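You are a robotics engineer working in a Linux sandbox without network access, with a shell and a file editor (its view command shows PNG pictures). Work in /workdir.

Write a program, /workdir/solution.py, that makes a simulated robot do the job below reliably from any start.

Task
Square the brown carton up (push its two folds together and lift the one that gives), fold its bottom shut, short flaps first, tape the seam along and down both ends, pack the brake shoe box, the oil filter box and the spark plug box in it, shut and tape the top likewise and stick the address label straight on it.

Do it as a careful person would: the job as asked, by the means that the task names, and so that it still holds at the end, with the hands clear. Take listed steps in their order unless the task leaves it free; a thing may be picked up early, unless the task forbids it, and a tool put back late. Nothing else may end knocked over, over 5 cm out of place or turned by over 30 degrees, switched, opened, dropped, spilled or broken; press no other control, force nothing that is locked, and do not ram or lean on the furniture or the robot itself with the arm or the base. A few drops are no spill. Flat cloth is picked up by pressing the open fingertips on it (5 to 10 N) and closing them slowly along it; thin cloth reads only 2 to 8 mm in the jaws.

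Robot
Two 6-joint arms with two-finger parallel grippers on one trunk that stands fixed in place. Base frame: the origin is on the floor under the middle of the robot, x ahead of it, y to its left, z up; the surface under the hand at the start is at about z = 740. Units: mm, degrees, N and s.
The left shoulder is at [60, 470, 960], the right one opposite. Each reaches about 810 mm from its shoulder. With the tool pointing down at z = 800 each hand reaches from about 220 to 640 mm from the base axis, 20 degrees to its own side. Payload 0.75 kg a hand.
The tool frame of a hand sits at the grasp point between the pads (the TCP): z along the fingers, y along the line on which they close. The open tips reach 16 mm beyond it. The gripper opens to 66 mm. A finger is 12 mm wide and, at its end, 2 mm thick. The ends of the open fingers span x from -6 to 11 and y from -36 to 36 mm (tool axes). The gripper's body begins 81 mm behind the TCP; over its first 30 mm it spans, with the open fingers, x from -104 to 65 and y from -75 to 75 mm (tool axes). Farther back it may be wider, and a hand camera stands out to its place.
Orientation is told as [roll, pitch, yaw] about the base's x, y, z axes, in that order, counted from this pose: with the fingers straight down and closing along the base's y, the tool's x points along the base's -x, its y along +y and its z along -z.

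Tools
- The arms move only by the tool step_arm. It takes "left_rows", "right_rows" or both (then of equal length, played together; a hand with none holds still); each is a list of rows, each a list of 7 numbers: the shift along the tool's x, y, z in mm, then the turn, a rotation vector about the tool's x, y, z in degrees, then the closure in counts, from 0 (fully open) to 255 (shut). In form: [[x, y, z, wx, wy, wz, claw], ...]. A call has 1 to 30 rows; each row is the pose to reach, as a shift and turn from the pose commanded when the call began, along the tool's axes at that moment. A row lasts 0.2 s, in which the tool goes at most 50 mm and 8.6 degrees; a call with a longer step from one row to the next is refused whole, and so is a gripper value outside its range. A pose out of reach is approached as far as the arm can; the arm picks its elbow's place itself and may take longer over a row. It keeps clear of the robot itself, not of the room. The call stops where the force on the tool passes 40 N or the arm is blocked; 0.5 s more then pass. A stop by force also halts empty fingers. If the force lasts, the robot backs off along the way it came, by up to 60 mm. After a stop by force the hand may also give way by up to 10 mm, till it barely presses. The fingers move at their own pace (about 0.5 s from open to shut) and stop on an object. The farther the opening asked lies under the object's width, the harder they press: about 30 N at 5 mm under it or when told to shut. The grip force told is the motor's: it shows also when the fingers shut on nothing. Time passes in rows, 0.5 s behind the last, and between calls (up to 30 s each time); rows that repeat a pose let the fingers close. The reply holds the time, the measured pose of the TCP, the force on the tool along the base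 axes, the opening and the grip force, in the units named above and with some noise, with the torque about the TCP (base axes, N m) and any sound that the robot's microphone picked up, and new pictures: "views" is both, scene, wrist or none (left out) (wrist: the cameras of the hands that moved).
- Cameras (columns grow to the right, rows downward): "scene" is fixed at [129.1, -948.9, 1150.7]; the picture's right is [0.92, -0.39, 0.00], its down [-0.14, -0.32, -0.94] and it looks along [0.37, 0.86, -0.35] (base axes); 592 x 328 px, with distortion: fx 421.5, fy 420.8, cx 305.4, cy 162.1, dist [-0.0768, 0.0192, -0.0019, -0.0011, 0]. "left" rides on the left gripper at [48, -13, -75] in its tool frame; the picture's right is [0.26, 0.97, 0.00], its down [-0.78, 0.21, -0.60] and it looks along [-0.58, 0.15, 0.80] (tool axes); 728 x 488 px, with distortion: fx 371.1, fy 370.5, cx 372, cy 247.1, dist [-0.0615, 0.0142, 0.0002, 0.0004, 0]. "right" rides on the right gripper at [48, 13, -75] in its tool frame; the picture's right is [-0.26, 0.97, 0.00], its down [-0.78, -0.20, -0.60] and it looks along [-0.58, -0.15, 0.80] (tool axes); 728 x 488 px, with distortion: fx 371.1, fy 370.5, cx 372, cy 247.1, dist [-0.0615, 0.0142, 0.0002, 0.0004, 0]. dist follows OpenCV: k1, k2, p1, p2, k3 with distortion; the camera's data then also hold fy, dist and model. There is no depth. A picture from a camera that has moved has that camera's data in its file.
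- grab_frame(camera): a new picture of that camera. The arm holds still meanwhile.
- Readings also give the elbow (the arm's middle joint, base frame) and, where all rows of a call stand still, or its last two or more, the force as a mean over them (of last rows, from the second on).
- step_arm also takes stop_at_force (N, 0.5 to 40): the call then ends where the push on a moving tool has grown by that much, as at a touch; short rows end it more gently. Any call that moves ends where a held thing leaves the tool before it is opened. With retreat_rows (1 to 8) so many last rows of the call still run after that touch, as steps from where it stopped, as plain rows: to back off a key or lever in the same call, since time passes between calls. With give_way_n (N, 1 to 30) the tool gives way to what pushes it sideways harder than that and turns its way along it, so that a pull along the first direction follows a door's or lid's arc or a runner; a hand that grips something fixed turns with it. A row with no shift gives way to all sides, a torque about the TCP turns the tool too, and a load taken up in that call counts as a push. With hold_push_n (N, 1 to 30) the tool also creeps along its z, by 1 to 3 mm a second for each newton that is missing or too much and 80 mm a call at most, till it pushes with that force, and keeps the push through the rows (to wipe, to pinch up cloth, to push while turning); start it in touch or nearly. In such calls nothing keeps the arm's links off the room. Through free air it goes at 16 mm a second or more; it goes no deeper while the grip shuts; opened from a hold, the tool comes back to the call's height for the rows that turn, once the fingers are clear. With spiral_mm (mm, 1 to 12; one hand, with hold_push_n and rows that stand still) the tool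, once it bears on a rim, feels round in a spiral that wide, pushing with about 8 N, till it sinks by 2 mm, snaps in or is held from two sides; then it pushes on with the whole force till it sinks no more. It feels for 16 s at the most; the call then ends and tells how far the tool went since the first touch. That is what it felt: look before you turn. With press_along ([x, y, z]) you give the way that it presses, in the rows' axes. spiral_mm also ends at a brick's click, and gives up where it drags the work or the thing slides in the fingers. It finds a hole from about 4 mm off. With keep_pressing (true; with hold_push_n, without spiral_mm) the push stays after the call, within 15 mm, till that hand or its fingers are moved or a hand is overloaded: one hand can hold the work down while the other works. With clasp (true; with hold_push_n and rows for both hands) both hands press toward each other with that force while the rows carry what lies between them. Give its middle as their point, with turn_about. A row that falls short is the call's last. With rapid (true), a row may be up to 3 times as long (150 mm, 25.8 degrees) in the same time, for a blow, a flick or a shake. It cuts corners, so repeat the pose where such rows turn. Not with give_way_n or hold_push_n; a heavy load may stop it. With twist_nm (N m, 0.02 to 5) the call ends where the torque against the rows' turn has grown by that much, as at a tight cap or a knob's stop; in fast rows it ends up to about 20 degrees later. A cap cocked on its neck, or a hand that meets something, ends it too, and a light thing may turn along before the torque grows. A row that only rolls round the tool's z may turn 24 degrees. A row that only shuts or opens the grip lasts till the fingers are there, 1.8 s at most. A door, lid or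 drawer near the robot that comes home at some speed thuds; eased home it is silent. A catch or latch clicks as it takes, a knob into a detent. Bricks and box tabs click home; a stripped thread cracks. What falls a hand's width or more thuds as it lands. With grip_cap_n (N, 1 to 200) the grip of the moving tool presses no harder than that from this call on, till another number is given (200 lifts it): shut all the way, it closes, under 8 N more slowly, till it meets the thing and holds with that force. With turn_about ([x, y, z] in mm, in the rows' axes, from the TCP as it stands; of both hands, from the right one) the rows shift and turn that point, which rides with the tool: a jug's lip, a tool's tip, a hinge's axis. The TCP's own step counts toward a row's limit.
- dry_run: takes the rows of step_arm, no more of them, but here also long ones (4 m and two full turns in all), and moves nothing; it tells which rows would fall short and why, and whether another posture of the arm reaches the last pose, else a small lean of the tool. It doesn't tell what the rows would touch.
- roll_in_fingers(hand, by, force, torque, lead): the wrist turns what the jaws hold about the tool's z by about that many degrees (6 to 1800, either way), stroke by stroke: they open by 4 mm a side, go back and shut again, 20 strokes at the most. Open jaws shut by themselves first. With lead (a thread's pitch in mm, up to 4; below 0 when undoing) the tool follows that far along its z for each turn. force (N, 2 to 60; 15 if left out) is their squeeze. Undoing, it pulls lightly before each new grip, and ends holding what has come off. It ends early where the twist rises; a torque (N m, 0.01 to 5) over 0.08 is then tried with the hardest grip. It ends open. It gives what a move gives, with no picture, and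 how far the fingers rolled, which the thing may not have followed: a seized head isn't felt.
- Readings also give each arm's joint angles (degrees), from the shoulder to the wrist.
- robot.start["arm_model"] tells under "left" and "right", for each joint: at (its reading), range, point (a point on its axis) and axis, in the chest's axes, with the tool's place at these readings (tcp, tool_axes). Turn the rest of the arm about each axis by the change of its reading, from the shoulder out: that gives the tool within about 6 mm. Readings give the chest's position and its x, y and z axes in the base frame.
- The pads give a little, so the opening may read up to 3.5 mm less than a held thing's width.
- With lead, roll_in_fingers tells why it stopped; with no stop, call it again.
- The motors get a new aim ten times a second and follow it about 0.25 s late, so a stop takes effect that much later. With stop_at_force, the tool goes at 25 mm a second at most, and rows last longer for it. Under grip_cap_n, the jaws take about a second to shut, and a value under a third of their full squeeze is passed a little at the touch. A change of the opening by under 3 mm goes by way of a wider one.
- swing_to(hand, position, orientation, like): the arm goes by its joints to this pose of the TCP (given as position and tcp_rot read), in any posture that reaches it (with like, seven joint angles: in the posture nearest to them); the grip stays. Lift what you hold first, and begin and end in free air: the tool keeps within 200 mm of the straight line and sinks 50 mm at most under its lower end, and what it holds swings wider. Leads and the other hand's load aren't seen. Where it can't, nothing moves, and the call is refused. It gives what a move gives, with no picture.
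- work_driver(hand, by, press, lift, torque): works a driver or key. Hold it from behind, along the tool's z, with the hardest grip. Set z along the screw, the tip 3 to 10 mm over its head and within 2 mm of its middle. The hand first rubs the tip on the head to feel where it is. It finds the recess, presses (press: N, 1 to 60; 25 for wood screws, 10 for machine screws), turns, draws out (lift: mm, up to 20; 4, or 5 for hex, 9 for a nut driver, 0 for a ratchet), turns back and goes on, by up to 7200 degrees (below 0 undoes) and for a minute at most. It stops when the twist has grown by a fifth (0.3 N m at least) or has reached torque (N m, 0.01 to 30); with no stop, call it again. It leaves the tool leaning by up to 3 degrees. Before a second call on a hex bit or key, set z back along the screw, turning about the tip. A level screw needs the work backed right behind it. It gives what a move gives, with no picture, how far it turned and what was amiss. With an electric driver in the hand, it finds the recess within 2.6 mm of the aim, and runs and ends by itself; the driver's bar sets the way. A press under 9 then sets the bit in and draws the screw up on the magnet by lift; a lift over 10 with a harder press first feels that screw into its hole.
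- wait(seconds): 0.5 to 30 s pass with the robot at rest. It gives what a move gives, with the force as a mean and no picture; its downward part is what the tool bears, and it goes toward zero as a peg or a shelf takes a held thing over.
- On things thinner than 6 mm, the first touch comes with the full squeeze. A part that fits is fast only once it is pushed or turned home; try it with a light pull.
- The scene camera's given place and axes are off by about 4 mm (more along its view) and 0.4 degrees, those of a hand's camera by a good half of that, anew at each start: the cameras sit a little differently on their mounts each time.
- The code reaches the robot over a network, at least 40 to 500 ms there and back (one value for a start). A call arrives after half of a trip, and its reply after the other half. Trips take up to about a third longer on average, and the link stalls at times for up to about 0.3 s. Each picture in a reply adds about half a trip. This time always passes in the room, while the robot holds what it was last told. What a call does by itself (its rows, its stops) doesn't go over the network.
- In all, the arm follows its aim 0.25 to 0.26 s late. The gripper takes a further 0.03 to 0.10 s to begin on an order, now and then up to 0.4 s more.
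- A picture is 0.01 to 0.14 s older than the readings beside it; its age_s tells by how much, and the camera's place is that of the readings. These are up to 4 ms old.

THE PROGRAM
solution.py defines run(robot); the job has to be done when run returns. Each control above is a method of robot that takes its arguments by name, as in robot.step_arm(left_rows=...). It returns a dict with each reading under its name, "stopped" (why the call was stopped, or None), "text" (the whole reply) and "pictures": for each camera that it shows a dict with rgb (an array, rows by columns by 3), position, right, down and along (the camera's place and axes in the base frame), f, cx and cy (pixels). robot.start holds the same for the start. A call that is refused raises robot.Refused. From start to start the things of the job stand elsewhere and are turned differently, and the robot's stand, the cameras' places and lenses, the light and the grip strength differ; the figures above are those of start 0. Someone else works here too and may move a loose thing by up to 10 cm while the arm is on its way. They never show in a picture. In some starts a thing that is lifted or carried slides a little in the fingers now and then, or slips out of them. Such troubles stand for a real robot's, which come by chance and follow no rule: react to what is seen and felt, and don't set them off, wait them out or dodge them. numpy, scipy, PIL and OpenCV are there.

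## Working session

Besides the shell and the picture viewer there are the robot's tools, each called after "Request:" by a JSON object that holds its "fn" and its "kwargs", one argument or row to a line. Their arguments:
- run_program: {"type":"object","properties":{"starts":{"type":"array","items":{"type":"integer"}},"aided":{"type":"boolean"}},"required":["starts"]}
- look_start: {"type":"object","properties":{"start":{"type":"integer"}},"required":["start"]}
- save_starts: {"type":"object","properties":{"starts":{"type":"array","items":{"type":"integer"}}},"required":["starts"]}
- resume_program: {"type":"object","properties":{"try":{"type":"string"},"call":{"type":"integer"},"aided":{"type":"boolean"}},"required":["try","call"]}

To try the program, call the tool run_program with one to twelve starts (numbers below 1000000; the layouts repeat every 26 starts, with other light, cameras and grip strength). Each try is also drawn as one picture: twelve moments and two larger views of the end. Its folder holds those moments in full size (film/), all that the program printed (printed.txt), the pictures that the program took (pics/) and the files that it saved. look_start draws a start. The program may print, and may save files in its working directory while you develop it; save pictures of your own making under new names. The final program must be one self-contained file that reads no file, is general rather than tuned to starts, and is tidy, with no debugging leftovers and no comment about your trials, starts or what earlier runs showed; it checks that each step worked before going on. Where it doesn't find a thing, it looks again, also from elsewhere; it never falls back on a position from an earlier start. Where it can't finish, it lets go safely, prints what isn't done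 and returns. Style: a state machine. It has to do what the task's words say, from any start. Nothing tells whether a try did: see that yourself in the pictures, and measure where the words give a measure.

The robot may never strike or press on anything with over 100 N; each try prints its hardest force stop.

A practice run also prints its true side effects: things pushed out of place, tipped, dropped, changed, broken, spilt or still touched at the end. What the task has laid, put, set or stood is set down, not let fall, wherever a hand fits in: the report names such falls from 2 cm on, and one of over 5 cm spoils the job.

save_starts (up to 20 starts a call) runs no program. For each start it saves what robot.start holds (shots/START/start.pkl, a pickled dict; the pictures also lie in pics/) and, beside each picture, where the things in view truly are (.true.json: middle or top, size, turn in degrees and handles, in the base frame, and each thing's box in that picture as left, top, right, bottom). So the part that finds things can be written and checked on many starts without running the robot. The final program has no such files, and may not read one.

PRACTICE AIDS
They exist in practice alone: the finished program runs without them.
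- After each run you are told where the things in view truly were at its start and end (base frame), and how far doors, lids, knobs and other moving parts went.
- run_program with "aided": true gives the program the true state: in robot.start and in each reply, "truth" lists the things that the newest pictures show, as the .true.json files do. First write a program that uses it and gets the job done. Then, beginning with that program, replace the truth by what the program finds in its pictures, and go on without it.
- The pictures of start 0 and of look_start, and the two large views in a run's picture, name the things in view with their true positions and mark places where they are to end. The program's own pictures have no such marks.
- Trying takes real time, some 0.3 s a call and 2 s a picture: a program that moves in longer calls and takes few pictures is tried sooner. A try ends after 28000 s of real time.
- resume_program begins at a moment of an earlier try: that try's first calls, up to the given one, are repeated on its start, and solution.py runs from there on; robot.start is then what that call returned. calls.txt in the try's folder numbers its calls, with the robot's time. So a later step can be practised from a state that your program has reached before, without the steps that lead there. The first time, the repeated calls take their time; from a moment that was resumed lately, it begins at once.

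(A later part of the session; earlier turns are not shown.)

```bash
cd /workdir/dev; ls runs | tail -15; grep -n "def square" -A95 ../fin/way.py
```

```text
138:    def square(self, carton, squeeze=SQUEEZES[0]):
139-        """The folds are pushed together, the right one is lifted, and the creases are bent on till the tube stays square.
140-
141-        The left fingertips lie on the table and bear low on their fold; the right fingers overhang theirs.
142-        """
143-        C = pose((*carton.wall('front')[:2, 3], TABLE), rz(carton.yaw))
144-
145-        def left(outward=0.0, height=0.0, push=0.0, tipped=0.0):
146-            return vec(110 - outward, 0, 2.4 + height) + ry(tipped) @ vec(-221, 0, 0), 45 + tipped / 4, push
147-
148-        def right(angle, outward=0.0, height=0.0, push=0.0, tilt=0.0):
149-            at = vec(113.5 + outward, 0, height - 3.5) + ry(-angle) @ vec(150, 0, 0)
150-            return at, tilt + np.interp(angle, (18, 54), (9, 0)), push
151-
152-        pushes = ((2, squeeze), (9, squeeze), (18, squeeze), (30, 4), (42, 3), (54, 2), (66, 2), (79, 1.5), (92, 1.5))
153-        pairs = [(left(14, 28), right(carton.shear, 14, 28)), (left(9), right(carton.shear, 9))]
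154-        # The left hand gives ground while the squeeze grows, so that the friction of its joints helps it to hold.
155-        pairs += [(left(-4, push=8), right(carton.shear, 4, push=8)) if carton.shear < 20 else (left(), right(carton.shear))]
156-        pairs += [(left(push=push), right(max(angle, carton.shear), push=push if carton.shear < 20 else 2))
157-                  for angle, push in pushes]
158-        pairs += [(left(push=push, tipped=tipped), right(92, 0, -tipped / 10, push, tipped / 2.3)) for tipped, push in
159-                  ((12, 1.5), (24, 1.5), (36, 1.5), (46, 1.5), (28, 0), (12, 0), (0, 0))]
160-        pairs += [(left(15, 6), right(92, 30, tilt=10)), (left(25, 50), right(92, 50, 35, tilt=20))]
161-        opened = [carton.but(C @ pose(vec(0, 0, 3.5) + ry(-shear) @ vec(75, 0, 0)), shear) for shear in (30, 60, 90)]
162-        if min(k.gap(self.blocks) for k in opened) < 9:
163-            return None
164-
165-        def left_run(y, way, yaw):
166-            keys, rolls = [], np.array([0, -6, 6, -12, 12])
167-            for (at, tilt, push), _ in pairs:
168-                R = aim(rz(yaw) @ ry(-tilt) @ -EZ, way * rz(yaw) @ EX) @ turns(EZ, rolls)
169-                keys.append(Key(C @ poses_at(at + y * EY, R, TIP + 2 * way * EY), self.blocks,
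170-                                abs(y) / 150 + (yaw / 25) ** 2 + (rolls / 9) ** 2, SHUT, push=push * C[:3, 0]))
171-            return choose(self.arm['left'], keys)
172-
173-        @functools.cache
174-        def right_run(y):
175-            keys = [Key(C @ tip_at(at + y * EY, ry(tilt) @ -EZ, -EY, vec(-1.5, 0, 15)), self.blocks,
176-                        abs(y) / 150, OPEN - 2 * abs(y), push=-push * C[:3, 0]) for _, (at, tilt, push) in pairs]
177-            return choose(self.arm['right'], keys)
178-
179-        best = None
180-        for yaw, y in itertools.product((0, 12, -12, 24, 36), (0, -22, 22)):
181-            if cost_of(best) > 25 + abs(yaw) and right_run(y):
182-                best = min(best, *({'left': left_run(y, way, yaw), 'right': right_run(y)} for way in (1, -1)), key=cost_of)
183-        return best
184-
185-    def carry(self, path):
186-        """The carton is clasped between the open hands and goes through these poses."""
187-        if not self.passes(path):
188-            return None
189-        sides = SHORT_SIDES if abs(path[0].T[2, 0]) < 0.5 else LONG_SIDES
190-        tilts = np.arange(-48, 49, 6)
191-        slant = np.tile(np.abs(np.sin(np.radians(tilts))), 2)
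192-        best = None
193-        for line in (0, 1):
194-            def key(carton, side, off, push=0.0):
195-                wall = carton.wall(side)
196-                R = np.concatenate([leaning(aim(-wall[:3, 2], way * wall[:3, line]), about_y=tilts) for way in (1, -1)])
197-                poses = poses_at(wall[:3, 3] + np.outer(1.5 + off + 5 * slant, wall[:3, 2]), R, TIP)
198-                return Key(poses, self.blocks + carton.blocks(), 3 * slant ** 2, OPEN, off < 5, -push * wall[:3, 2])
199-
200-            keys = {}
201-            for hand in HANDS:
202-                side = path[0].facing(hand, sides)
203-                keys[hand] = [key(path[0], side, 22), key(path[0], side, 0), *[key(k, side, 0, 6) for k in path],
204-                              key(path[-1], side, 0), key(path[-1], side, 22)]
205-            best = min(best, self.together(**keys), key=cost_of)
206-        return best
207-
208-    def slide(self, carton, x, y, turn):
209-        """Two fingertips on opposite walls, in their middles or nearer to the robot, move the standing carton over the table."""
210-        path = self.path(carton, x, y, turn, 40)
211-        if not path:
212-            return None
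213-
214-        def keys(side, aside):
215-            def key(k, off, push=0.0):
216-                at, out = k.wall(side)[:3, 3] + 10 * EZ + k.T[:3, :3] @ aside, k.wall(side)[:3, 2]
217-                return pointing(at + (1.5 + off) * out, self.blocks + k.blocks(), -out - 0.5 * EZ,
218-                                touch=off < 5, push=-push * out)
219-
220-            return [key(carton, 20), key(carton, 2), *[key(k, 2, 4.5) for k in path], key(path[-1], 2), key(path[-1], 20)]
221-
222-        halfway, best = carton.moved(x, y, carton.yaw + turn / 2), None
223-        sides = {hand: halfway.facing(hand) for hand in HANDS}
224-        along = EX if sides['left'] in LONG_SIDES else EZ
225-        for aside in (0, -35 * np.sign(halfway.T[0, :3] @ along)):
226-            best = min(best, self.together(**{hand: keys(side, aside * along) for hand, side in sides.items()}), key=cost_of)
227-            if cost_of(best) < 25:
228-                break
229-        return best
230-
231-    def short_flaps(self, carton, end):
232-        """Each open hand folds a short flap in with one finger and pinches it against its wall, so that it stays down."""
233-        keys = {}ls: cannot access 'runs': No such file or directory
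```

```bash
cd /workdir/dev; grep -n "def square" -A75 ../fin/job.py; cat c.sh
```

```text
500:    def square(self):
501-        for good_enough in (30, 45, 60, 90):
502-            if self.carton.shear > 15 or not self.drag_flat(good_enough):
503-                break
504-        plan = self.planner().square(self.carton, SQUEEZES[self.troubles['square'] % len(SQUEEZES)])
505-        self.approach(plan)
506-        self.body.play(plan, 1, 1, speed=6)
507-        if self.carton.shear < 15:
508-            self.feel_table(plan)
509-        self.body.play(plan, 1, 3, speed=5)
510-        flat = self.span()
511-        self.body.play(plan, 4, 5, speed=5, hold=3)
512-        self.body.play(plan, 6, 6, speed=5)
513-        if self.carton.shear < 10 and flat - self.span() < 6:
514-            self.body.move({h: run.poses[4] for h, run in plan.items()}, {h: run.pushes[6] for h, run in plan.items()})
515-            self.body.move({h: run.poses[0] for h, run in plan.items()}, AT_EASE)
516-            raise Trouble('the carton has not opened')
517-        self.body.play(plan, 7, 15, speed=7, hold=5)
518-        self.body.play(plan, 16, 20, speed=8)
519-        self.carton = Carton(pose(self.carton.wall('front')[:3, 3], rz(self.carton.yaw)) @ pose(75 * EZ), 86).over_table()
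520-        self.glance()
521-        need(self.carton.shear > 76, 'the carton has not stayed square')
522-        return self.stand
523-
524-    def span(self):
525-        """The distance between the fingertips of the two hands."""
526-        return np.linalg.norm(np.subtract(*(apply(arm.actual, (-1.5, 0, 15)) for arm in self.arm.values())))
527-
528-    def drag_flat(self, good_enough):
529-        """Draws the flat carton toward a better place for squaring it up; tells whether there was one."""
530-        planner = self.planner()
531-        now = cost_of(planner.square(self.carton)) + abs(self.carton.yaw + 93) / 2
532-        if now < good_enough:
533-            return False
534-        try:
535-            goal = self.best_spot(self.carton.moved(*SQUARING_SPOT, -93), [planner.square], SQUARING_SPOT, (-93, -87, -99))
536-        except Trouble:
537-            return False
538-        if now < 1.3 * cost_of(planner.square(goal)) + 10:
539-            return False
540-        here, turn = self.carton.T[:2, 3], wrap(goal.yaw - self.carton.yaw)
541-        shift = goal.T[:2, 3] - here
542-        legs = [(*(here + shift * (x, y)), share * turn) for x in (1, 0.5) for y in (1, 0.5, 0) for share in (1, 0.5, 0)]
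543-        legs.sort(key=lambda leg: np.linalg.norm(goal.T[:2, 3] - leg[:2]) + 4 * abs(turn - leg[2]))
544-        tried = ((planner.drag(self.carton, *leg, self.on_table), leg) for leg in legs)
545-        plan, leg = next((pair for pair in tried if pair[0]), (None, None))
546-        self.approach(plan)
547-        count = len(plan['right'].poses)
548-        self.body.play(plan, 1, 1, speed=4, hold=2)
549-        self.body.play(plan, 2, count - 2, speed=7)
550-        self.body.catch_up(*plan)
551-        self.carton = self.carton.moved(leg[0], leg[1], self.carton.yaw + leg[2])
552-        self.body.move(press=dict.fromkeys(plan, NO_PUSH))
553-        self.body.play(plan, count - 1, count - 1)
554-        self.glance()
555-        return True
556-
557-    def tacked(self, end):
558-        """Whether the long flaps stay down."""
559-        return min(self.carton.flaps[side, end] for side in LONG_SIDES) > 80
560-
561-    def strip_start(self, carton, end):
562-        """Where the next strip begins: a little before the first bare place that it can cover."""
563-        bare = self.bare[end] * (seam(carton)[:3, 0] @ carton.T[:3, 0])
564-        return float(np.clip(min(bare[bare > -25], default=100) - 35, -55, 45))
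565-
566-    def taping(self, end):
567-        """The steps that the next strip of tape takes, the cheapest to plan first."""
568-        with_gun, planner = self.planner(GUN_NAME, *self.packed), self.planner(*self.packed)
569-        return [lambda k: with_gun.tape(k.folded(SIDES, end, 90), self.strip_start(k, end), self.hold),
570-                lambda k: with_gun.brace(k.folded(SIDES, end, 90)),
571-                planner.hold if self.tacked(end) else lambda k: planner.long_flaps(k.folded(SHORT_SIDES, end, 88), end)]
572-
573-    def shutting(self, end):
574-        return self.taping(end) + [lambda k: self.planner(*self.packed).short_flaps(k, end)]
575-
#!/bin/bash
# c.sh run from to [width]: det.txt lines by call number
awk -v a=$2 -v b=$3 '($1+0>=a && $1+0<=b) || ($1 ~ /^#/ && substr($1,2)+0>=a && substr($1,2)+0<=b)' /workdir/runs/$1/det.txt | sed -E 's/<lambda>:[0-9]+>//; s/>call2:[0-9]+//; s/>move:[0-9]+//; s/>roll:[0-9]+//; s/\.\]/]/g; s/\. / /g; s/  +/ /g; s/p\[0 0 0\]//g; s/\(the readings.*one//' | cut -c1-${4:-250}
```

```bash
cd /workdir/dev; for r in 066_start214 066_start229 066_start217 066_start223 066_start230; do echo == $r; grep -n "blocked" /workdir/runs/$r/det.txt | cut -c1-330 | head -8; done; grep -n "def move" -A75 ../fin/mot.py
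```

```text
== 066_start214
59:  #72 STOP stopped in row 14 (right hand): the arm was blocked; the commanded pose is now the measured one in <lambda>:2862>square:2348>move:715>call2:2801
60:  #72 TROUBLE stopped in row 14 (right hand): the arm was blocked; the commanded pose is now the measured one enter:2738>square:2348>play:719>move:715>send:742
61:72 t202 <lambda>:2862>square:2348>move:715>call2:2801 rows14  stopped in row 14 (right hand): the arm was blocked; the commanded pose is now the measured one | l at[464.  36. 741.] lag[0. 0. 0.] p[0. 0. 0.] F[-0.  2.  1.] w0.0 | r at[ 467. -345.  741.] lag[0. 0. 0.] p[0. 0. 0.] F[-2. -0.  1.] w21.9
76:  #89 STOP stopped in row 16 (right hand): the arm was blocked; the commanded pose is now the measured one in <lambda>:2862>square:2348>move:715>call2:2801
77:  #89 TROUBLE stopped in row 16 (right hand): the arm was blocked; the commanded pose is now the measured one enter:2738>square:2348>play:719>move:715>send:742
78:89 t245 <lambda>:2862>square:2348>move:715>call2:2801 rows16  stopped in row 16 (right hand): the arm was blocked; the commanded pose is now the measured one | l at[466.  33. 741.] lag[0. 0. 0.] p[0. 0. 0.] F[-3.  3.  2.] w0.0 | r at[ 475. -348.  741.] lag[0. 0. 0.] p[0. 0. 0.] F[-1.  0. -1.] w22.1
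93:  #106 STOP stopped in row 13 (right hand): the arm was blocked; the commanded pose is now the measured one in <lambda>:2862>square:2348>move:715>call2:2801
94:  #106 TROUBLE stopped in row 13 (right hand): the arm was blocked; the commanded pose is now the measured one enter:2738>square:2348>play:719>move:715>send:742
== 066_start229
95:  #111 STOP stopped in row 15 (right hand): the arm was blocked; the commanded pose is now the measured one in <lambda>:2862>square:2348>move:715>call2:2801
96:  #111 TROUBLE stopped in row 15 (right hand): the arm was blocked; the commanded pose is now the measured one enter:2738>square:2348>play:719>move:715>send:742
97:111 t286 <lambda>:2862>square:2348>move:715>call2:2801 rows15  stopped in row 15 (right hand): the arm was blocked; the commanded pose is now the measured one | l at[350. -32. 743.] lag[0. 0. 0.] p[0. 0. 0.] F[ 1. -0.  2.] w0.0 | r at[ 426. -404.  743.] lag[0. 0. 0.] p[0. 0. 0.] F[ 2. -1.  0.] w21.5
112:  #128 STOP stopped in row 17 (right hand): the arm was blocked; the commanded pose is now the measured one in <lambda>:2862>square:2348>move:715>call2:2801
113:  #128 TROUBLE stopped in row 17 (right hand): the arm was blocked; the commanded pose is now the measured one enter:2738>square:2348>play:719>move:715>send:742
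114:128 t326 <lambda>:2862>square:2348>move:715>call2:2801 rows17  stopped in row 17 (right hand): the arm was blocked; the commanded pose is now the measured one | l at[353. -34. 742.] lag[0. 0. 0.] p[0. 0. 0.] F[ 0. -0. -0.] w0.0 | r at[ 427. -406.  744.] lag[0. 0. 0.] p[0. 0. 0.] F[2. 0. 1.] w21.7
149:  #164 STOP stopped in row 18 (right hand): the arm was blocked; the commanded pose is now the measured one in <lambda>:2862>square:2348>move:715>call2:2801
150:  #164 TROUBLE stopped in row 18 (right hand): the arm was blocked; the commanded pose is now the measured one enter:2738>square:2348>play:719>move:715>send:742
== 066_start217
54:  #67 STOP stopped in row 14 (right hand): the arm was blocked; the commanded pose is now the measured one in <lambda>:2862>square:2348>move:715>call2:2801
55:  #67 TROUBLE stopped in row 14 (right hand): the arm was blocked; the commanded pose is now the measured one enter:2738>square:2348>play:719>move:715>send:742
56:67 t173 <lambda>:2862>square:2348>move:715>call2:2801 rows14  stopped in row 14 (right hand): the arm was blocked; the commanded pose is now the measured one | l at[418.   9. 744.] lag[0. 0. 0.] p[0. 0. 0.] F[-1.  2.  1.] w0.0 | r at[ 433. -371.  742.] lag[0. 0. 0.] p[0. 0. 0.] F[ 2. -1.  1.] w65.7
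71:  #84 STOP stopped in row 16 (right hand): the arm was blocked; the commanded pose is now the measured one in <lambda>:2862>square:2348>move:715>call2:2801
72:  #84 TROUBLE stopped in row 16 (right hand): the arm was blocked; the commanded pose is now the measured one enter:2738>square:2348>play:719>move:715>send:742
73:84 t215 <lambda>:2862>square:2348>move:715>call2:2801 rows16  stopped in row 16 (right hand): the arm was blocked; the commanded pose is now the measured one | l at[419.   5. 742.] lag[0. 0. 0.] p[0. 0. 0.] F[-1.  2.  0.] w0.0 | r at[ 440. -375.  742.] lag[0. 0. 0.] p[0. 0. 0.] F[ 2. -0.  0.] w65.7
== 066_start223
62:  #72 STOP stopped in row 14 (right hand): the arm was blocked; the commanded pose is now the measured one in <lambda>:2862>square:2348>move:715>call2:2801
63:  #72 TROUBLE stopped in row 14 (right hand): the arm was blocked; the commanded pose is now the measured one enter:2738>square:2348>play:719>move:715>send:742
64:72 t209 <lambda>:2862>square:2348>move:715>call2:2801 rows14  stopped in row 14 (right hand): the arm was blocked; the commanded pose is now the measured one | l at[379. -38. 742.] lag[0. 0. 0.] p[0. 0. 0.] F[ 2. -1.  0.] w0.0 | r at[ 429. -417.  743.] lag[0. 0. 0.] p[0. 0. 0.] F[-0.  0.  1.] w66.0
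79:  #89 STOP stopped in row 16 (right hand): the arm was blocked; the commanded pose is now the measured one in <lambda>:2862>square:2348>move:715>call2:2801
80:  #89 TROUBLE stopped in row 16 (right hand): the arm was blocked; the commanded pose is now the measured one enter:2738>square:2348>play:719>move:715>send:742
81:89 t246 <lambda>:2862>square:2348>move:715>call2:2801 rows16  stopped in row 16 (right hand): the arm was blocked; the commanded pose is now the measured one | l at[384. -41. 744.] lag[0. 0. 0.] p[0. 0. 0.] F[0. 2. 1.] w0.0 | r at[ 433. -420.  743.] lag[0. 0. 0.] p[0. 0. 0.] F[ 0. -0. -0.] w66.0
== 066_start230
73:  #85 STOP stopped in row 3 (right hand): the arm was blocked; the commanded pose is now the measured one in <lambda>:2862>square:2350>move:715>call2:2801
74:  #85 TROUBLE stopped in row 3 (right hand): the arm was blocked; the commanded pose is now the measured one enter:2738>square:2350>play:719>move:715>send:742
75:85 t236 <lambda>:2862>square:2350>move:715>call2:2801 rows12  stopped in row 3 (right hand): the arm was blocked; the commanded pose is now the measured one | l at[424.  12. 742.] lag[0. 0. 0.] p[0. 0. 0.] F[ 2. -1. -1.] w0.0 | r at[ 409. -368.  744.] lag[0. 0. 0.] p[0. 0. 0.] F[-2.  0.  3.] w65.9
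90:  #102 STOP stopped in row 16 (right hand): the arm was blocked; the commanded pose is now the measured one in <lambda>:2862>square:2348>move:715>call2:2801
91:  #102 TROUBLE stopped in row 16 (right hand): the arm was blocked; the commanded pose is now the measured one enter:2738>square:2348>play:719>move:715>send:742
92:102 t275 <lambda>:2862>square:2348>move:715>call2:2801 rows16  stopped in row 16 (right hand): the arm was blocked; the commanded pose is now the measured one | l at[405.   8. 742.] lag[0. 0. 0.] p[0. 0. 0.] F[-1.  1. -0.] w0.0 | r at[ 390. -373.  742.] lag[0. 0. 0.] p[0. 0. 0.] F[-0. -0. -0.] w21.9
122:    def move(self, poses=None, press=None, widths=None, speed=8.0, turn=4.0, hold=0):
123-        """Plays tool poses, the hands in step; `press` holds the push to have at each pose, or at the last."""
124-        plan = {h: np.reshape(p, (-1, 4, 4)) for h, p in (poses or {}).items()}
125-        for h in {**(widths or {}), **(press or {})}:
126-            plan.setdefault(h, self.arm[h].goal[None])
127-            self.arm[h].opening = (widths or {}).get(h, self.arm[h].opening)
128-        count, keys = max(len(p) for p in plan.values()), {}
129-        for h, p in plan.items():
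130-            arm = self.arm[h]
131-            push = np.reshape((press or {}).get(h, arm.press), (-1, 3))
132-            push = push if len(push) == count else np.linspace(arm.press, push[-1], count + 1)[1:]
133-            keys[h] = [(arm.goal, arm.press)] + [(p[min(i, len(p) - 1)], push[i]) for i in range(count)]
134-        rows = {h: [] for h in plan}
135-        for i in range(count):
136-            gaps = [(*apart(k[i][0], k[i + 1][0]), np.linalg.norm(k[i + 1][1] - k[i][1])) for k in keys.values()]
137-            n = max(1, math.ceil((np.array(gaps) / (speed, turn, 2.0)).max() - 1e-6))
138-            for h, k in keys.items():
139-                (A, a), (B, b) = k[i], k[i + 1]
140-                rows[h] += [(blend(A, B, s), a + s * (b - a)) for s in np.arange(1, n + 1) / n]
141-        steps = {h: [] for h in plan}
142-        for h in plan:
143-            arm = self.arm[h]
144-            q, way, turning = arm.q, arm.way, arm.q
145-            for T, push in rows[h] + rows[h][-1:] * hold:
146-                q = ik(arm.shoulder, T, q)
147-                if q is None or slack(q - arm.offset) < min(0.5, slack(arm.q - arm.offset) - 0.5):
148-                    raise NoWay(f'the {h} arm does not reach {np.round(T[:3, 3])}')
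149-                moved = np.abs(q - turning) > 0.06
150-                way, turning = np.where(moved, np.sign(q - turning), way), np.where(moved, q, turning)
151-                steps[h].append(arm.step(q, way, push))
152-        self.send(steps)
153-
154-    def play(self, plan, first, last, **how):
155-        """Plays the keys from `first` to `last` of each hand's run."""
156-        self.move({h: run.poses[first:last + 1] for h, run in plan.items()},
157-                  {h: run.pushes[first:last + 1] for h, run in plan.items()}, **how)
158-
159-    def send(self, steps):
160-        spread, before = {h: [] for h in steps}, {h: self.arm[h].sent for h in steps}
161-        for row in zip(*steps.values()):
162-            n = max(1, math.ceil((np.array([apart(before[h], s[-1]) for h, s in zip(steps, row)]) / (49.0, 8.4)).max()))
163-            for h, s in zip(steps, row):
164-                spread[h] += [(*s[:-1], blend(before[h], s[-1], (k + 1) / n)) for k in range(n)]
165-                before[h] = s[-1]
166-        total = len(next(iter(spread.values())))
167-        size = math.ceil(total / math.ceil(total / 30))
168-        for first in range(0, total, size):
169-            rows = {h + '_rows': [self.arm[h].row(*step[-2:]) for step in s[first:first + size]] for h, s in spread.items()}
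170-            reply = self.call('step_arm', **rows)
171-            stopped = reply['stopped'] or 'out of reach' in reply['text'] and 'a pose was out of reach'
172-            for h, s in spread.items():
173-                arm = self.arm[h]
174-                arm.goal, arm.q, arm.way, arm.press, _, arm.sent = s[first:first + size][-1]
175-                if stopped:
176-                    arm.adopt()
177-                    arm.adrift = True
178-            if stopped:
179-                raise Stopped(stopped)
180-
181-    def grip(self, hand, width):
182-        self.move(widths={hand: width}, hold=3)
183-        return self.arm[hand].width
184-
185-    def travel(self, hand, q, blocks, width=None):
186-        """Goes through free air to these joint angles, round the obstacles and the other arm."""
187-        arm = self.arm[hand]
188-        width = arm.opening if width is None else width
189-        held = [ball for T, half in arm.held for ball in balls((-half, half), T)]
190-        blocks = [*blocks, *self.arm[other(hand)].blocks()]
191-        if Room(arm, blocks, arm.width if held else width, held).gap(q) < 1:
192-            raise NoWay(f'something is where the {hand} hand has to go')
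193-        passing = arm.opening if held else min(width, arm.opening)
194-        path = Room(arm, blocks, arm.width if held else passing, held).way(arm.q, q)
195-        if path is None:
196-            raise NoWay(f'the {hand} arm finds no clear way')
197-        arm.bias, arm.opening, steps, before = np.zeros(6), passing, [], arm.q
```

```bash
cd /workdir/dev; grep -n "def send" -A50 ../fin/mot.py; grep -n "def play" -A25 ../fin/mot.py; sed -n 1,80p ../fin/mot.py
```

```text
159:    def send(self, steps):
160-        spread, before = {h: [] for h in steps}, {h: self.arm[h].sent for h in steps}
161-        for row in zip(*steps.values()):
162-            n = max(1, math.ceil((np.array([apart(before[h], s[-1]) for h, s in zip(steps, row)]) / (49.0, 8.4)).max()))
163-            for h, s in zip(steps, row):
164-                spread[h] += [(*s[:-1], blend(before[h], s[-1], (k + 1) / n)) for k in range(n)]
165-                before[h] = s[-1]
166-        total = len(next(iter(spread.values())))
167-        size = math.ceil(total / math.ceil(total / 30))
168-        for first in range(0, total, size):
169-            rows = {h + '_rows': [self.arm[h].row(*step[-2:]) for step in s[first:first + size]] for h, s in spread.items()}
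170-            reply = self.call('step_arm', **rows)
171-            stopped = reply['stopped'] or 'out of reach' in reply['text'] and 'a pose was out of reach'
172-            for h, s in spread.items():
173-                arm = self.arm[h]
174-                arm.goal, arm.q, arm.way, arm.press, _, arm.sent = s[first:first + size][-1]
175-                if stopped:
176-                    arm.adopt()
177-                    arm.adrift = True
178-            if stopped:
179-                raise Stopped(stopped)
180-
181-    def grip(self, hand, width):
182-        self.move(widths={hand: width}, hold=3)
183-        return self.arm[hand].width
184-
185-    def travel(self, hand, q, blocks, width=None):
186-        """Goes through free air to these joint angles, round the obstacles and the other arm."""
187-        arm = self.arm[hand]
188-        width = arm.opening if width is None else width
189-        held = [ball for T, half in arm.held for ball in balls((-half, half), T)]
190-        blocks = [*blocks, *self.arm[other(hand)].blocks()]
191-        if Room(arm, blocks, arm.width if held else width, held).gap(q) < 1:
192-            raise NoWay(f'something is where the {hand} hand has to go')
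193-        passing = arm.opening if held else min(width, arm.opening)
194-        path = Room(arm, blocks, arm.width if held else passing, held).way(arm.q, q)
195-        if path is None:
196-            raise NoWay(f'the {hand} arm finds no clear way')
197-        arm.bias, arm.opening, steps, before = np.zeros(6), passing, [], arm.q
198-        for p in path:
199-            n = 1 + int(np.max(np.abs(p - before) / (3.5, 3.5, 4.5, 6, 6, 7)) * (1.6 if held else 1))
200-            way = np.where(np.abs(p - before) > 0.06, np.sign(p - before), arm.way)
201-            steps += [arm.step(before + s * (p - before), way) for s in np.arange(1, n + 1) / n]
202-            before = p
203-        arm.opening = width
204-        self.send({hand: steps + [arm.step(q, way)] * 2 * (width > passing)})
205-        if arm.adrift:
206-            self.anchor(arm)
207-
208-    def anchor(self, arm):
209-        """Rows are relative, so after a stop the command is tied to a known pose again."""
154:    def play(self, plan, first, last, **how):
155-        """Plays the keys from `first` to `last` of each hand's run."""
156-        self.move({h: run.poses[first:last + 1] for h, run in plan.items()},
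157-                  {h: run.pushes[first:last + 1] for h, run in plan.items()}, **how)
158-
159-    def send(self, steps):
160-        spread, before = {h: [] for h in steps}, {h: self.arm[h].sent for h in steps}
161-        for row in zip(*steps.values()):
162-            n = max(1, math.ceil((np.array([apart(before[h], s[-1]) for h, s in zip(steps, row)]) / (49.0, 8.4)).max()))
163-            for h, s in zip(steps, row):
164-                spread[h] += [(*s[:-1], blend(before[h], s[-1], (k + 1) / n)) for k in range(n)]
165-                before[h] = s[-1]
166-        total = len(next(iter(spread.values())))
167-        size = math.ceil(total / math.ceil(total / 30))
168-        for first in range(0, total, size):
169-            rows = {h + '_rows': [self.arm[h].row(*step[-2:]) for step in s[first:first + size]] for h, s in spread.items()}
170-            reply = self.call('step_arm', **rows)
171-            stopped = reply['stopped'] or 'out of reach' in reply['text'] and 'a pose was out of reach'
172-            for h, s in spread.items():
173-                arm = self.arm[h]
174-                arm.goal, arm.q, arm.way, arm.press, _, arm.sent = s[first:first + size][-1]
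175-                if stopped:
176-                    arm.adopt()
177-                    arm.adrift = True
178-            if stopped:
179-                raise Stopped(stopped)


# ---- Moving the arms

# Servo model, per joint: sag (degrees per N m of weight), friction at rest and its growth with the load.
SAG = vec(0, 0.154, 0.11, 0.6, 0.4, 0)
STICK = vec(0.24, 0.15, 0.10, 0.30, 0.12, 0.42)
STICK_LOAD = vec(0, 0.07, 0.085, 0.1, 0.06, 0.5)
FLEX = vec(0, 0.02, -0.16, 0, 0, 0)
GIVE = vec(0.78, 0.2, 0.17, 0.6, 0.4, 2.0)
PARK = vec(0, -20, 115, 0, 80, 0)
OPEN, SHUT = 66.0, 0.0
NO_PUSH = np.zeros(3)


class Trouble(Exception):
    """A step did not work."""


class NoWay(Trouble):
    """An arm cannot get to a pose."""


class Stopped(Trouble):
    """The robot ended a move early."""


def other(hand):
    return HANDS[hand == 'left']


class Arm:
    """One arm: turns true tool poses into commands, allowing for its mount, joint offsets, sag and friction."""

    def __init__(self, hand, reading):
        self.hand, self.shoulder, self.offset = hand, SHOULDER[hand], np.zeros(6)
        self.empty()
        self.take(reading)
        self.opening, self.adrift, self.whim = self.width, True, 0.0
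        self.adopt()

    def empty(self):
        """No load (mass, centre), nothing held (name, boxes in tool axes); pushes act at the fingertips."""
        self.load, self.holds, self.held, self.point = (0.0, np.zeros(3)), None, [], TIP

    def take(self, reading):
        self.read = read_pose(self.hand, reading)
        q = ik(SHOULDER[self.hand], self.read, joints(self.hand, reading))
        self.q_read = joints(self.hand, reading) if q is None else q
        self.width = reading[self.hand + '_gripper_width']

    def adopt(self):
        """Takes the pose that the arm is in as its goal."""
        self.sent, self.q, self.goal = self.read.copy(), self.bent() + self.offset, self.actual
        self.way, self.bias, self.press = np.zeros(6), np.zeros(6), NO_PUSH

    def weight(self, q):
        T, P, A = chain(self.shoulder, q)
        tau = np.zeros(6)
        for mass, at, n in ((0.8, (P[1] + P[2]) / 2, 2), (0.75, (P[2] + P[3]) / 2, 3),
                            (1.0, apply(T, (0, 0, -120)), 6), (self.load[0], apply(T, self.load[1]), 6)):
            d = at - P[:n]
            tau[:n] += 0.00981 * mass * (A[:n, 1] * d[:, 0] - A[:n, 0] * d[:, 1])
        return tau

    def bent(self):
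        return self.q_read + FLEX * self.weight(self.q_read)

    @property
    def actual(self):
        return fk(self.shoulder, self.bent() + self.offset)

    def lag(self):
        """Where the pushing point is, seen from where it should be."""
        return apply(self.actual, self.point) - apply(self.goal, self.point)

    def blocks(self):
        held = [(self.goal @ T, half) for T, half in self.held]
        return hand_blocks(self.goal, self.width) + link_blocks(self.shoulder, self.q) + held
```

```bash
cd /workdir/dev; sed -n 80,121p ../fin/mot.py; ./c.sh 066_start214 66 130 330 | grep -v "grab_frame" | head -70; ls /workdir/runs/066_start214; cat wrap.py | head -70
```

```text
    def step(self, q, way, press=NO_PUSH):
        """A moment of a move, with the pose to command for it."""
        tau, (T, P, A) = self.weight(q), chain(self.shoulder, q)
        aimed = q - self.offset - (FLEX + SAG) * tau + way * (STICK + STICK_LOAD * np.abs(tau)) + self.bias
        if press.any():
            aimed += GIVE * (A * np.cross(apply(T, self.point) - P, press)).sum(1) / 1000
        aimed = np.clip(aimed, np.maximum(Q_LO + 0.1, (-180, -180, 17, -180, -180, -180)), Q_HI - 0.1)
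        # A push puts the command beside the hand, but the robot takes none that is within its own stand.
        command, shape = fk(SHOULDER[self.hand], aimed), hand_balls(SHUT, 0)
        clear = (distances(apply(command, shape[:, :3]), [ROBOT_STAND], 60, -np.inf) - shape[:, 3]).min()
        return T, q, way, press, self.opening, pose(max(5 - clear, 0) * EX) @ command

    def row(self, opening, command):
        D = inv(self.sent) @ command
        return [*map(float, D[:3, 3]), *map(float, logm(D[:3, :3])), min(255, max(0, round(255 * (1 - opening / OPEN))))]

    def reaches(self, poses, q):
        for T in poses:
            q = ik(self.shoulder, T, q)
            if q is None or slack(q - self.offset) < 1.5:
                return False
        return True


class Body:
    """Both arms."""

    def __init__(self, robot):
        self.robot = robot
        self.arm = {h: Arm(h, robot.start) for h in HANDS}

    def call(self, name, **arguments):
        try:
            reply = getattr(self.robot, name)(**arguments)
        except self.robot.Refused as why:
            raise NoWay(f'{name} was refused: {why}')
        if 'left_position' in reply:
            for arm in self.arm.values():
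                arm.take(reply)
        return reply

66 t182 square:2344>approach:1963>take_up:1959>begin:1899>travel:767 rows22 | l at[412 94 788] lag[-1.1 0.5 0 ]  F[-5 5 2] w0.0
67 t187 square:2344>approach:1963>take_up:1959>begin:1899>travel:767 rows20 | l at[466 53 768] lag[-0.4 0.3 -0.7]  F[-6 5 3] w0.0
68 t193 square:2344>approach:1963>take_up:1959>begin:1899>travel:767 rows24 | r at[ 468 -357 769] lag[-0.8 -0.5 0.5]  F[-7 -1 3] w21.9
70 t196 square:2345 rows5 | l at[466 48 741] lag[-0.3 0.9 0.5]  F[-5 6 5] w0.0 | r at[ 469 -352 743] lag[ 0.9 -0.2 1.6]  F[-3 -2 3] w21.9
71 t198 square:2347>feel_table:2287 rows4 | l at[467 47 741] lag[ 0.9 -0.3 3.8]  F[-8 6 9] w0.0 | r at[ 470 -351 741] lag[1 0 4]  F[-8 -2 8] w22.2
 #72 STOP stopped in row 14 (right hand): the arm was blocked; the commanded pose is now the measured one in square:2348
 #72 TROUBLE stopped in row 14 (right hand): the arm was blocked; the commanded pose is now the measured one enter:2738>square:2348>play:719>send:742
72 t202 square:2348 rows14 stopped in row 14 (right hand): the arm was blocked; the commanded pose is now the measured one | l at[464 36 741] lag[0 0 0]  F[-0 2 1] w0.0 | r at[ 467 -345 741] lag[0 0 0]  F[-2 -0 1] w21.9
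73 t203 recover:2715>let_go:2694 rows1 | l at[465 35 745] lag[ 1.5 -0.7 3.5]  F[ 1 -1 -6] w0.0 | r at[ 468 -345 743] lag[ 0.8 -0.1 1.8]  F[ 0 -0 -5] w21.9
74 t206 recover:2715>let_go:2699 rows9 | l at[464 46 813] lag[ 3.3 -3.8 12.4]  F[ 6 -4 -6] w0.0
75 t208 recover:2715>let_go:2698>grip:745 rows4 | r at[ 470 -345 745] lag[ 2.8 -0.2 3.2]  F[ 4 1 -4] w33.8
76 t211 recover:2715>let_go:2699 rows9 | r at[ 471 -347 814] lag[4.1 1.3 7.5]  F[ 1 1 -5] w33.8
77 t217 recover:2721>glance:1928>views_of:1921>begin:1899>travel:767 rows21 | l at[436 -12 935] lag[ 1.6 -1.2 14.8]  F[ 8 -6 -2] w66.0
78 t219 recover:2721>glance:1928>views_of:1921>begin:1899>travel:769>anchor:775 rows0 | l at[435 -11 934] lag[ 0.6 -0.7 13.1]  F[ 1 -1 1] w66.0
80 t223 recover:2721>glance:1928>views_of:1921>begin:1899>travel:767 rows9 | r at[ 425 -278 930] lag[0.4 1.5 7.1]  F[ 8 2 -1] w65.8
81 t224 recover:2721>glance:1928>views_of:1921>begin:1899>travel:769>anchor:775 rows0 | r at[ 424 -278 929] lag[-0.7 1.5 6.2]  F[1 0 2] w65.8
 #83 fit_carton r0.0 0.96 n503 moved [ 4.9 -2.7] 1 (494,-152,-89) 
#83 t224 cpu126 == square
84 t234 square:2344>approach:1963>take_up:1959>begin:1899>travel:767 rows18 | l at[468 50 768] lag[-0.7 0.8 -0.7]  F[-5 4 3] w0.0
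85 t236 square:2344>approach:1963>take_up:1959>begin:1899>travel:767 rows8 | r at[ 476 -359 770] lag[-0.5 0.5 1.2]  F[-7 -1 2] w22.1
87 t239 square:2345 rows5 | l at[468 45 741] lag[-0.1 1 0.1]  F[-5 4 5] w0.0 | r at[ 476 -355 742] lag[ 0.1 -0.5 0.8]  F[-6 -3 2] w22.1
88 t241 square:2347>feel_table:2287 rows4 | l at[470 44 741] lag[1.1 0 3.9]  F[-6 6 8] w0.0 | r at[ 476 -354 741] lag[ 0.5 -0 3.9]  F[-7 -3 10] w22.6
 #89 STOP stopped in row 16 (right hand): the arm was blocked; the commanded pose is now the measured one in square:2348
 #89 TROUBLE stopped in row 16 (right hand): the arm was blocked; the commanded pose is now the measured one enter:2738>square:2348>play:719>send:742
89 t245 square:2348 rows16 stopped in row 16 (right hand): the arm was blocked; the commanded pose is now the measured one | l at[466 33 741] lag[0 0 0]  F[-3 3 2] w0.0 | r at[ 475 -348 741] lag[0 0 0]  F[-1 0 -1] w22.1
90 t247 recover:2715>let_go:2694 rows1 | l at[467 33 744] lag[ 1.2 -0.3 2.8]  F[ 2 -1 -6] w0.0 | r at[ 475 -348 743] lag[0.2 0.1 1.5]  F[-0 -1 -5] w22.1
91 t250 recover:2715>let_go:2699 rows9 | l at[467 43 813] lag[ 4.1 -3.8 12.7]  F[ 7 -5 -5] w0.0
92 t252 recover:2715>let_go:2698>grip:745 rows4 | r at[ 477 -348 744] lag[ 1.6 -0 2.9]  F[ 1 -1 -3] w34.0
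93 t254 recover:2715>let_go:2699 rows9 | r at[ 479 -351 814] lag[3.3 0.5 7.9]  F[ 1 0 -5] w34.0
94 t260 recover:2721>glance:1928>views_of:1921>begin:1899>travel:767 rows21 | l at[440 -15 935] lag[ 1 -1.5 14.1]  F[ 6 -5 -3] w66.0
95 t261 recover:2721>glance:1928>views_of:1921>begin:1899>travel:769>anchor:775 rows0 | l at[438 -14 933] lag[-0.5 -0.7 11.9]  F[ 3 -2 2] w66.0
97 t265 recover:2721>glance:1928>views_of:1921>begin:1899>travel:767 rows9 | r at[ 430 -282 930] lag[1.2 0.3 6.6]  F[ 8 2 -1] w66.0
98 t267 recover:2721>glance:1928>views_of:1921>begin:1899>travel:769>anchor:775 rows0 | r at[ 430 -282 929] lag[0.4 0.5 6.4]  F[ 2 -0 2] w66.0
 #100 fit_carton r0.0 0.96 n508 moved [-1.4 -1.8] 1 (493,-153,-88) 
#100 t267 cpu129 == square
101 t282 square:2344>approach:1963>take_up:1959>begin:1899>travel:767 rows18 | l at[464 48 769] lag[ 0.6 0.9 -0.1]  F[-4 3 4] w0.0
102 t285 square:2344>approach:1963>take_up:1959>begin:1899>travel:767 rows8 | r at[ 478 -360 769] lag[-0.9 1.6 0.5]  F[-7 -0 1] w22.1
104 t288 square:2345 rows5 | l at[463 42 741] lag[-0.4 0.2 0.3]  F[-5 4 4] w0.0 | r at[ 479 -356 741] lag[-0 0.3 0.3]  F[-6 -1 2] w22.1
105 t290 square:2347>feel_table:2287 rows4 | l at[464 41 741] lag[ 0.3 -0.8 3.8]  F[-6 6 8] w0.0 | r at[ 480 -356 741] lag[0.8 0.6 3.9]  F[-5 -1 8] w22.5
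 #106 STOP stopped in row 13 (right hand): the arm was blocked; the commanded pose is now the measured one in square:2348
 #106 TROUBLE stopped in row 13 (right hand): the arm was blocked; the commanded pose is now the measured one enter:2738>square:2348>play:719>send:742
106 t294 square:2348 rows13 stopped in row 13 (right hand): the arm was blocked; the commanded pose is now the measured one | l at[461 31 741] lag[0 0 0]  F[-1 1 1] w0.0 | r at[ 479 -350 742] lag[0 0 0]  F[-3 -0 0] w22.1
107 t296 recover:2715>let_go:2694 rows1 | l at[462 31 744] lag[ 1.1 -0.5 3 ]  F[ 0 -0 -5] w0.0 | r at[ 479 -350 743] lag[0.7 0 1.5]  F[ 1 -1 -5] w22.1
108 t299 recover:2715>let_go:2699 rows9 | l at[460 41 813] lag[ 2.5 -3.7 12.7]  F[ 7 -5 -6] w0.0
109 t301 recover:2715>let_go:2698>grip:745 rows4 | r at[ 481 -350 744] lag[2.4 0 2.7]  F[ 3 0 -5] w34.0
110 t304 recover:2715>let_go:2699 rows9 | r at[ 482 -352 814] lag[3.4 0.6 7.4]  F[ 0 0 -6] w34.0
111 t310 recover:2721>glance:1928>views_of:1921>begin:1899>travel:767 rows24 | l at[443 -0 923] lag[ 1.4 -1.7 15.8]  F[-1 -1 -4] w66.0
112 t312 recover:2721>glance:1928>views_of:1921>begin:1899>travel:769>anchor:775 rows0 | l at[442 0 922] lag[ 0.9 -1.3 15 ]  F[-5 3 0] w66.0
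114 t315 recover:2721>glance:1928>views_of:1921>begin:1899>travel:767 rows7 | r at[ 441 -289 930] lag[1 1.6 7.4]  F[ 7 2 -1] w66.0
115 t316 recover:2721>glance:1928>views_of:1921>begin:1899>travel:769>anchor:775 rows0 | r at[ 439 -289 929] lag[-1.4 1.1 6 ]  F[2 0 1] w66.0
 #117 fit_carton r0.0 0.96 n508 moved [-0.5 -4.1] 1 (492,-158,-87) 
#117 t316 cpu139 == square
118 t343 square:2344>approach:1963>take_up:1959>begin:1899>travel:767 rows22 | l at[461 42 770] lag[ 0.5 -0.4 0.9]  F[0 1 1] w0.0
119 t346 square:2344>approach:1963>take_up:1959>begin:1899>travel:767 rows7 | r at[ 480 -366 769] lag[-0.7 -0.7 0.4]  F[-6 -1 2] w22.2
121 t349 square:2345 rows5 | l at[461 38 742] lag[0.4 0.2 0.8]  F[-4 5 4] w0.0 | r at[ 480 -361 741] lag[-0.5 -0.2 0.1]  F[-6 -2 3] w22.2
122 t351 square:2347>feel_table:2287 rows4 | l at[462 37 741] lag[ 0.9 -0.5 3.7]  F[-5 6 8] w0.0 | r at[ 481 -361 741] lag[ 1.1 -0.3 3.8]  F[-9 -3 10] w22.8
 #123 STOP stopped in row 15 (right hand): the arm was blocked; the commanded pose is now the measured one in square:2348
 #123 TROUBLE stopped in row 15 (right hand): the arm was blocked; the commanded pose is now the measured one enter:2738>square:2348>play:719>send:742
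123 t354 square:2348 rows17 stopped in row 15 (right hand): the arm was blocked; the commanded pose is now the measured one | l at[459 26 741] lag[0 0 0]  F[-3 2 2] w0.0 | r at[ 480 -355 741] lag[0 0 0]  F[-1 -1 0] w22.2
124 t356 recover:2715>let_go:2694 rows1 | l at[460 25 743] lag[ 0.8 -0.2 2.1]  F[ 1 -0 -6] w0.0 | r at[ 480 -355 742] lag[-0.1 -0.2 0.9]  F[ 0 0 -4] w22.2
125 t358 recover:2715>let_go:2699 rows9 | l at[458 36 813] lag[ 3.1 -3.2 12.8]  F[ 6 -5 -7] w0.0
126 t360 recover:2715>let_go:2698>grip:745 rows4 | r at[ 482 -355 744] lag[ 2 -0.2 2.9]  F[ 3 0 -4] w34.2
127 t363 recover:2715>let_go:2699 rows9 | r at[ 483 -357 814] lag[3.4 1.2 7.5]  F[ 0 0 -5] w34.2
128 t369 recover:2721>glance:1928>views_of:1921>begin:1899>travel:767 rows21 | l at[439 -21 936] lag[ 1.5 -1.5 14.9]  F[-0 0 -5] w66.0
129 t370 recover:2721>glance:1928>views_of:1921>begin:1899>travel:769>anchor:775 rows0 | l at[439 -22 937] lag[ 2.1 -2.3 16.2]  F[-0 1 0] w66.0
calls.txt
ck000_survey.pk
ck031_make_room.pk
ck064_make_room.pk
ck064_square.pk
ck083_square.pk
ck100_square.pk
ck117_square.pk
ck134_square.pk
det.txt
film
film.png
out.txt
pics
printed.txt
solution.py
v005.pk
v007.pk
v009.pk
v011.pk
v013.pk
v015.pk
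v019.pk
v021.pk
v023.pk
v025.pk
v027.pk
v029.pk
v031.pk
v034.pk
v036.pk
v038.pk
v039.pk
v048.pk
v050.pk
v051.pk
v053.pk
v064.pk
v069.pk
v079.pk
v082.pk
v083.pk
v086.pk
v096.pk
v099.pk
v100.pk
v103.pk
v113.pk
v116.pk
v117.pk
v120.pk
v130.pk
v133.pk
v134.pk
v137.pk
v147.pk
v150.pk
v151.pk


# ---- dev wrapper (not part of the final program)
import pickle, zlib, base64, io, time, traceback, sys
np.set_printoptions(suppress=True, precision=1, linewidth=200)
LOG = open('out.txt', 'w'); DET = open('det.txt', 'w')
PATIENCE = 5
STOP_AT = globals().get('STOP_AT'); CK = globals().get('CK')
def log(*a): print(*a, file=LOG, flush=True); print(*a, file=DET, flush=True)
class D: n = 0; t = 0; truth = {}; fresh = {}; robot = None; pics = []
class Pk(pickle.Pickler):
    def persistent_id(s, o):
        if isinstance(o, type) and globals().get(o.__name__) is o: return o.__name__
        if o is D.robot: return 'ROBOT'
class Un(pickle.Unpickler):
    def persistent_load(s, p): return D.robot if p == 'ROBOT' else globals()[p]
def dump(o, name):
    f = io.BytesIO(); Pk(f).dump(o); open(name, 'wb').write(zlib.compress(f.getvalue()))
_call, _look, _fit_carton, _fit_hold, _locate = Body.call, Eyes.look, fit_carton, fit_hold, locate
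def call(s, name, **a):
    try: r = _call(s, name, **a)
    except NoWay as e: log('  REFUSED', str(e)[:200]); raise
    D.n += 1; D.t = r.get('t', D.t)
    if name == 'grab_frame':
        for t in r.get('truth') or []: D.truth[t['name']] = D.fresh[t['name']] = t
    else:
        D.fresh = {}
        hs = [h for h in HANDS if h + '_rows' in a or a.get('hand') == h]
        who = '>'.join(f'{f.name}:{f.lineno}' for f in traceback.extract_stack()[:-1] if f.name not in ('call', 'send', 'run', 'enter', '<module>', 'play') and 'solution' in f.filename)
        snd = ' '.join(l for l in r['text'].splitlines() if l.startswith('heard'))
        D.pending = (hs, f'{D.n} t{D.t:.0f} {who} rows{len(a.get(hs[0] + "_rows", []))} {snd} {r["stopped"] or ""}', r)
        odd = [l for l in r['text'].splitlines() if 'joints allow' not in l and not l.startswith(('left_', 'right_', 't:', 'chest', 'heard', 'stopped', 'stops so far'))]
        if odd and globals().get('ODD', 1): print('   TEXT', ' // '.join(odd)[:400], file=DET)
        if r['stopped']: log(f'  #{D.n} STOP {r["stopped"][:110]} in {who}')
        D.body = s
    return r
D.pending = None
def flush():
    if D.pending:
        hs, line, r = D.pending; D.pending = None
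        print(line, *[f'| {h[0]} at{apply(D.body.arm[h].actual, D.body.arm[h].point).round()} lag{D.body.arm[h].lag()} p{D.body.arm[h].press} F{np.round(r[h + "_force"])} w{D.body.arm[h].width}' for h in hs], file=DET, flush=True)
def call2(s, name, **a):
    flush(); return call(s, name, **a)
Body.call = call2
def look(s, c):
    v = _look(s, c); v.n = D.n
    dump(dict(n=D.n, camera=c, T=v.T, robot=v.robot, open=getattr(v, 'open', 0), q=getattr(v, 'q', 0), truth=dict(D.fresh),
              tool={h: (a.actual, a.width) for h, a in s.body.arm.items()}, carton=D.job.carton, things=D.job.things, packed=D.job.packed, hold=D.job.hold), f'v{D.n:03d}.pk')
    return v
Eyes.look = look
def kerr(k):
    out = []
    for name, t in D.fresh.items():
        w = name.split()
        if name == 'brown carton': out.insert(0, f'front{k.wall("front")[:3, 3] - t["centre"]}')
        elif name == 'brown carton left wall': out.append(f'shear {k.shear:.0f}/{t["now"]:.0f}')
        elif name == 'brown carton back wall': out.insert(0, f'back{k.wall("back")[:3, 3] - t["centre"]}')
        elif name.endswith('flap') and (w[3] == 'top') == (k.T[2, 1] > 0): out.append(f'{w[2][0]}{w[3][0]} {k.flaps[w[2], TOP if w[3] == "top" else BOTTOM]:.0f}/{t["now"]:.0f}')
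    return f'({k.T[0, 3]:.0f},{k.T[1, 3]:.0f},{k.yaw:.0f}) ' + ' '.join(out)
def terr(name, th):
    t = D.truth.get('red tape gun' if name == GUN_NAME else name)
    return f'{name[:5]}{th.T[:2, 3].round()}' + (f'{np.append(th.T[:2, 3] - t["centre"][:2], wrap(heading(th.T[:3, 0]) - t["yaw"], 90))}' if t and 'yaw' in t else '')
def fit_carton(views, carton, around, radius=0.0):
    k, f = _fit_carton(views, carton, around, radius)
    if len(views) > 1 or radius: log(f'  #{D.n} fit_carton r{radius} {f.support:.2f} n{f.count} moved {k.T[:2, 3] - carton.T[:2, 3]} {wrap(k.yaw - carton.yaw):.0f}', kerr(k))
    return k, f
def locate(views, thing, *a):
    t, f = _locate(views, thing, *a)
    if thing.looks is FLAT_LABEL.looks: log(f'  #{D.n} label {f.support:.2f} n{f.count} shift', (inv(thing.T) @ t.T)[:2, 3], f'{wrap(heading(t.T[:3, 0]) - heading(thing.T[:3, 0])):.1f}')
    return t, f
```

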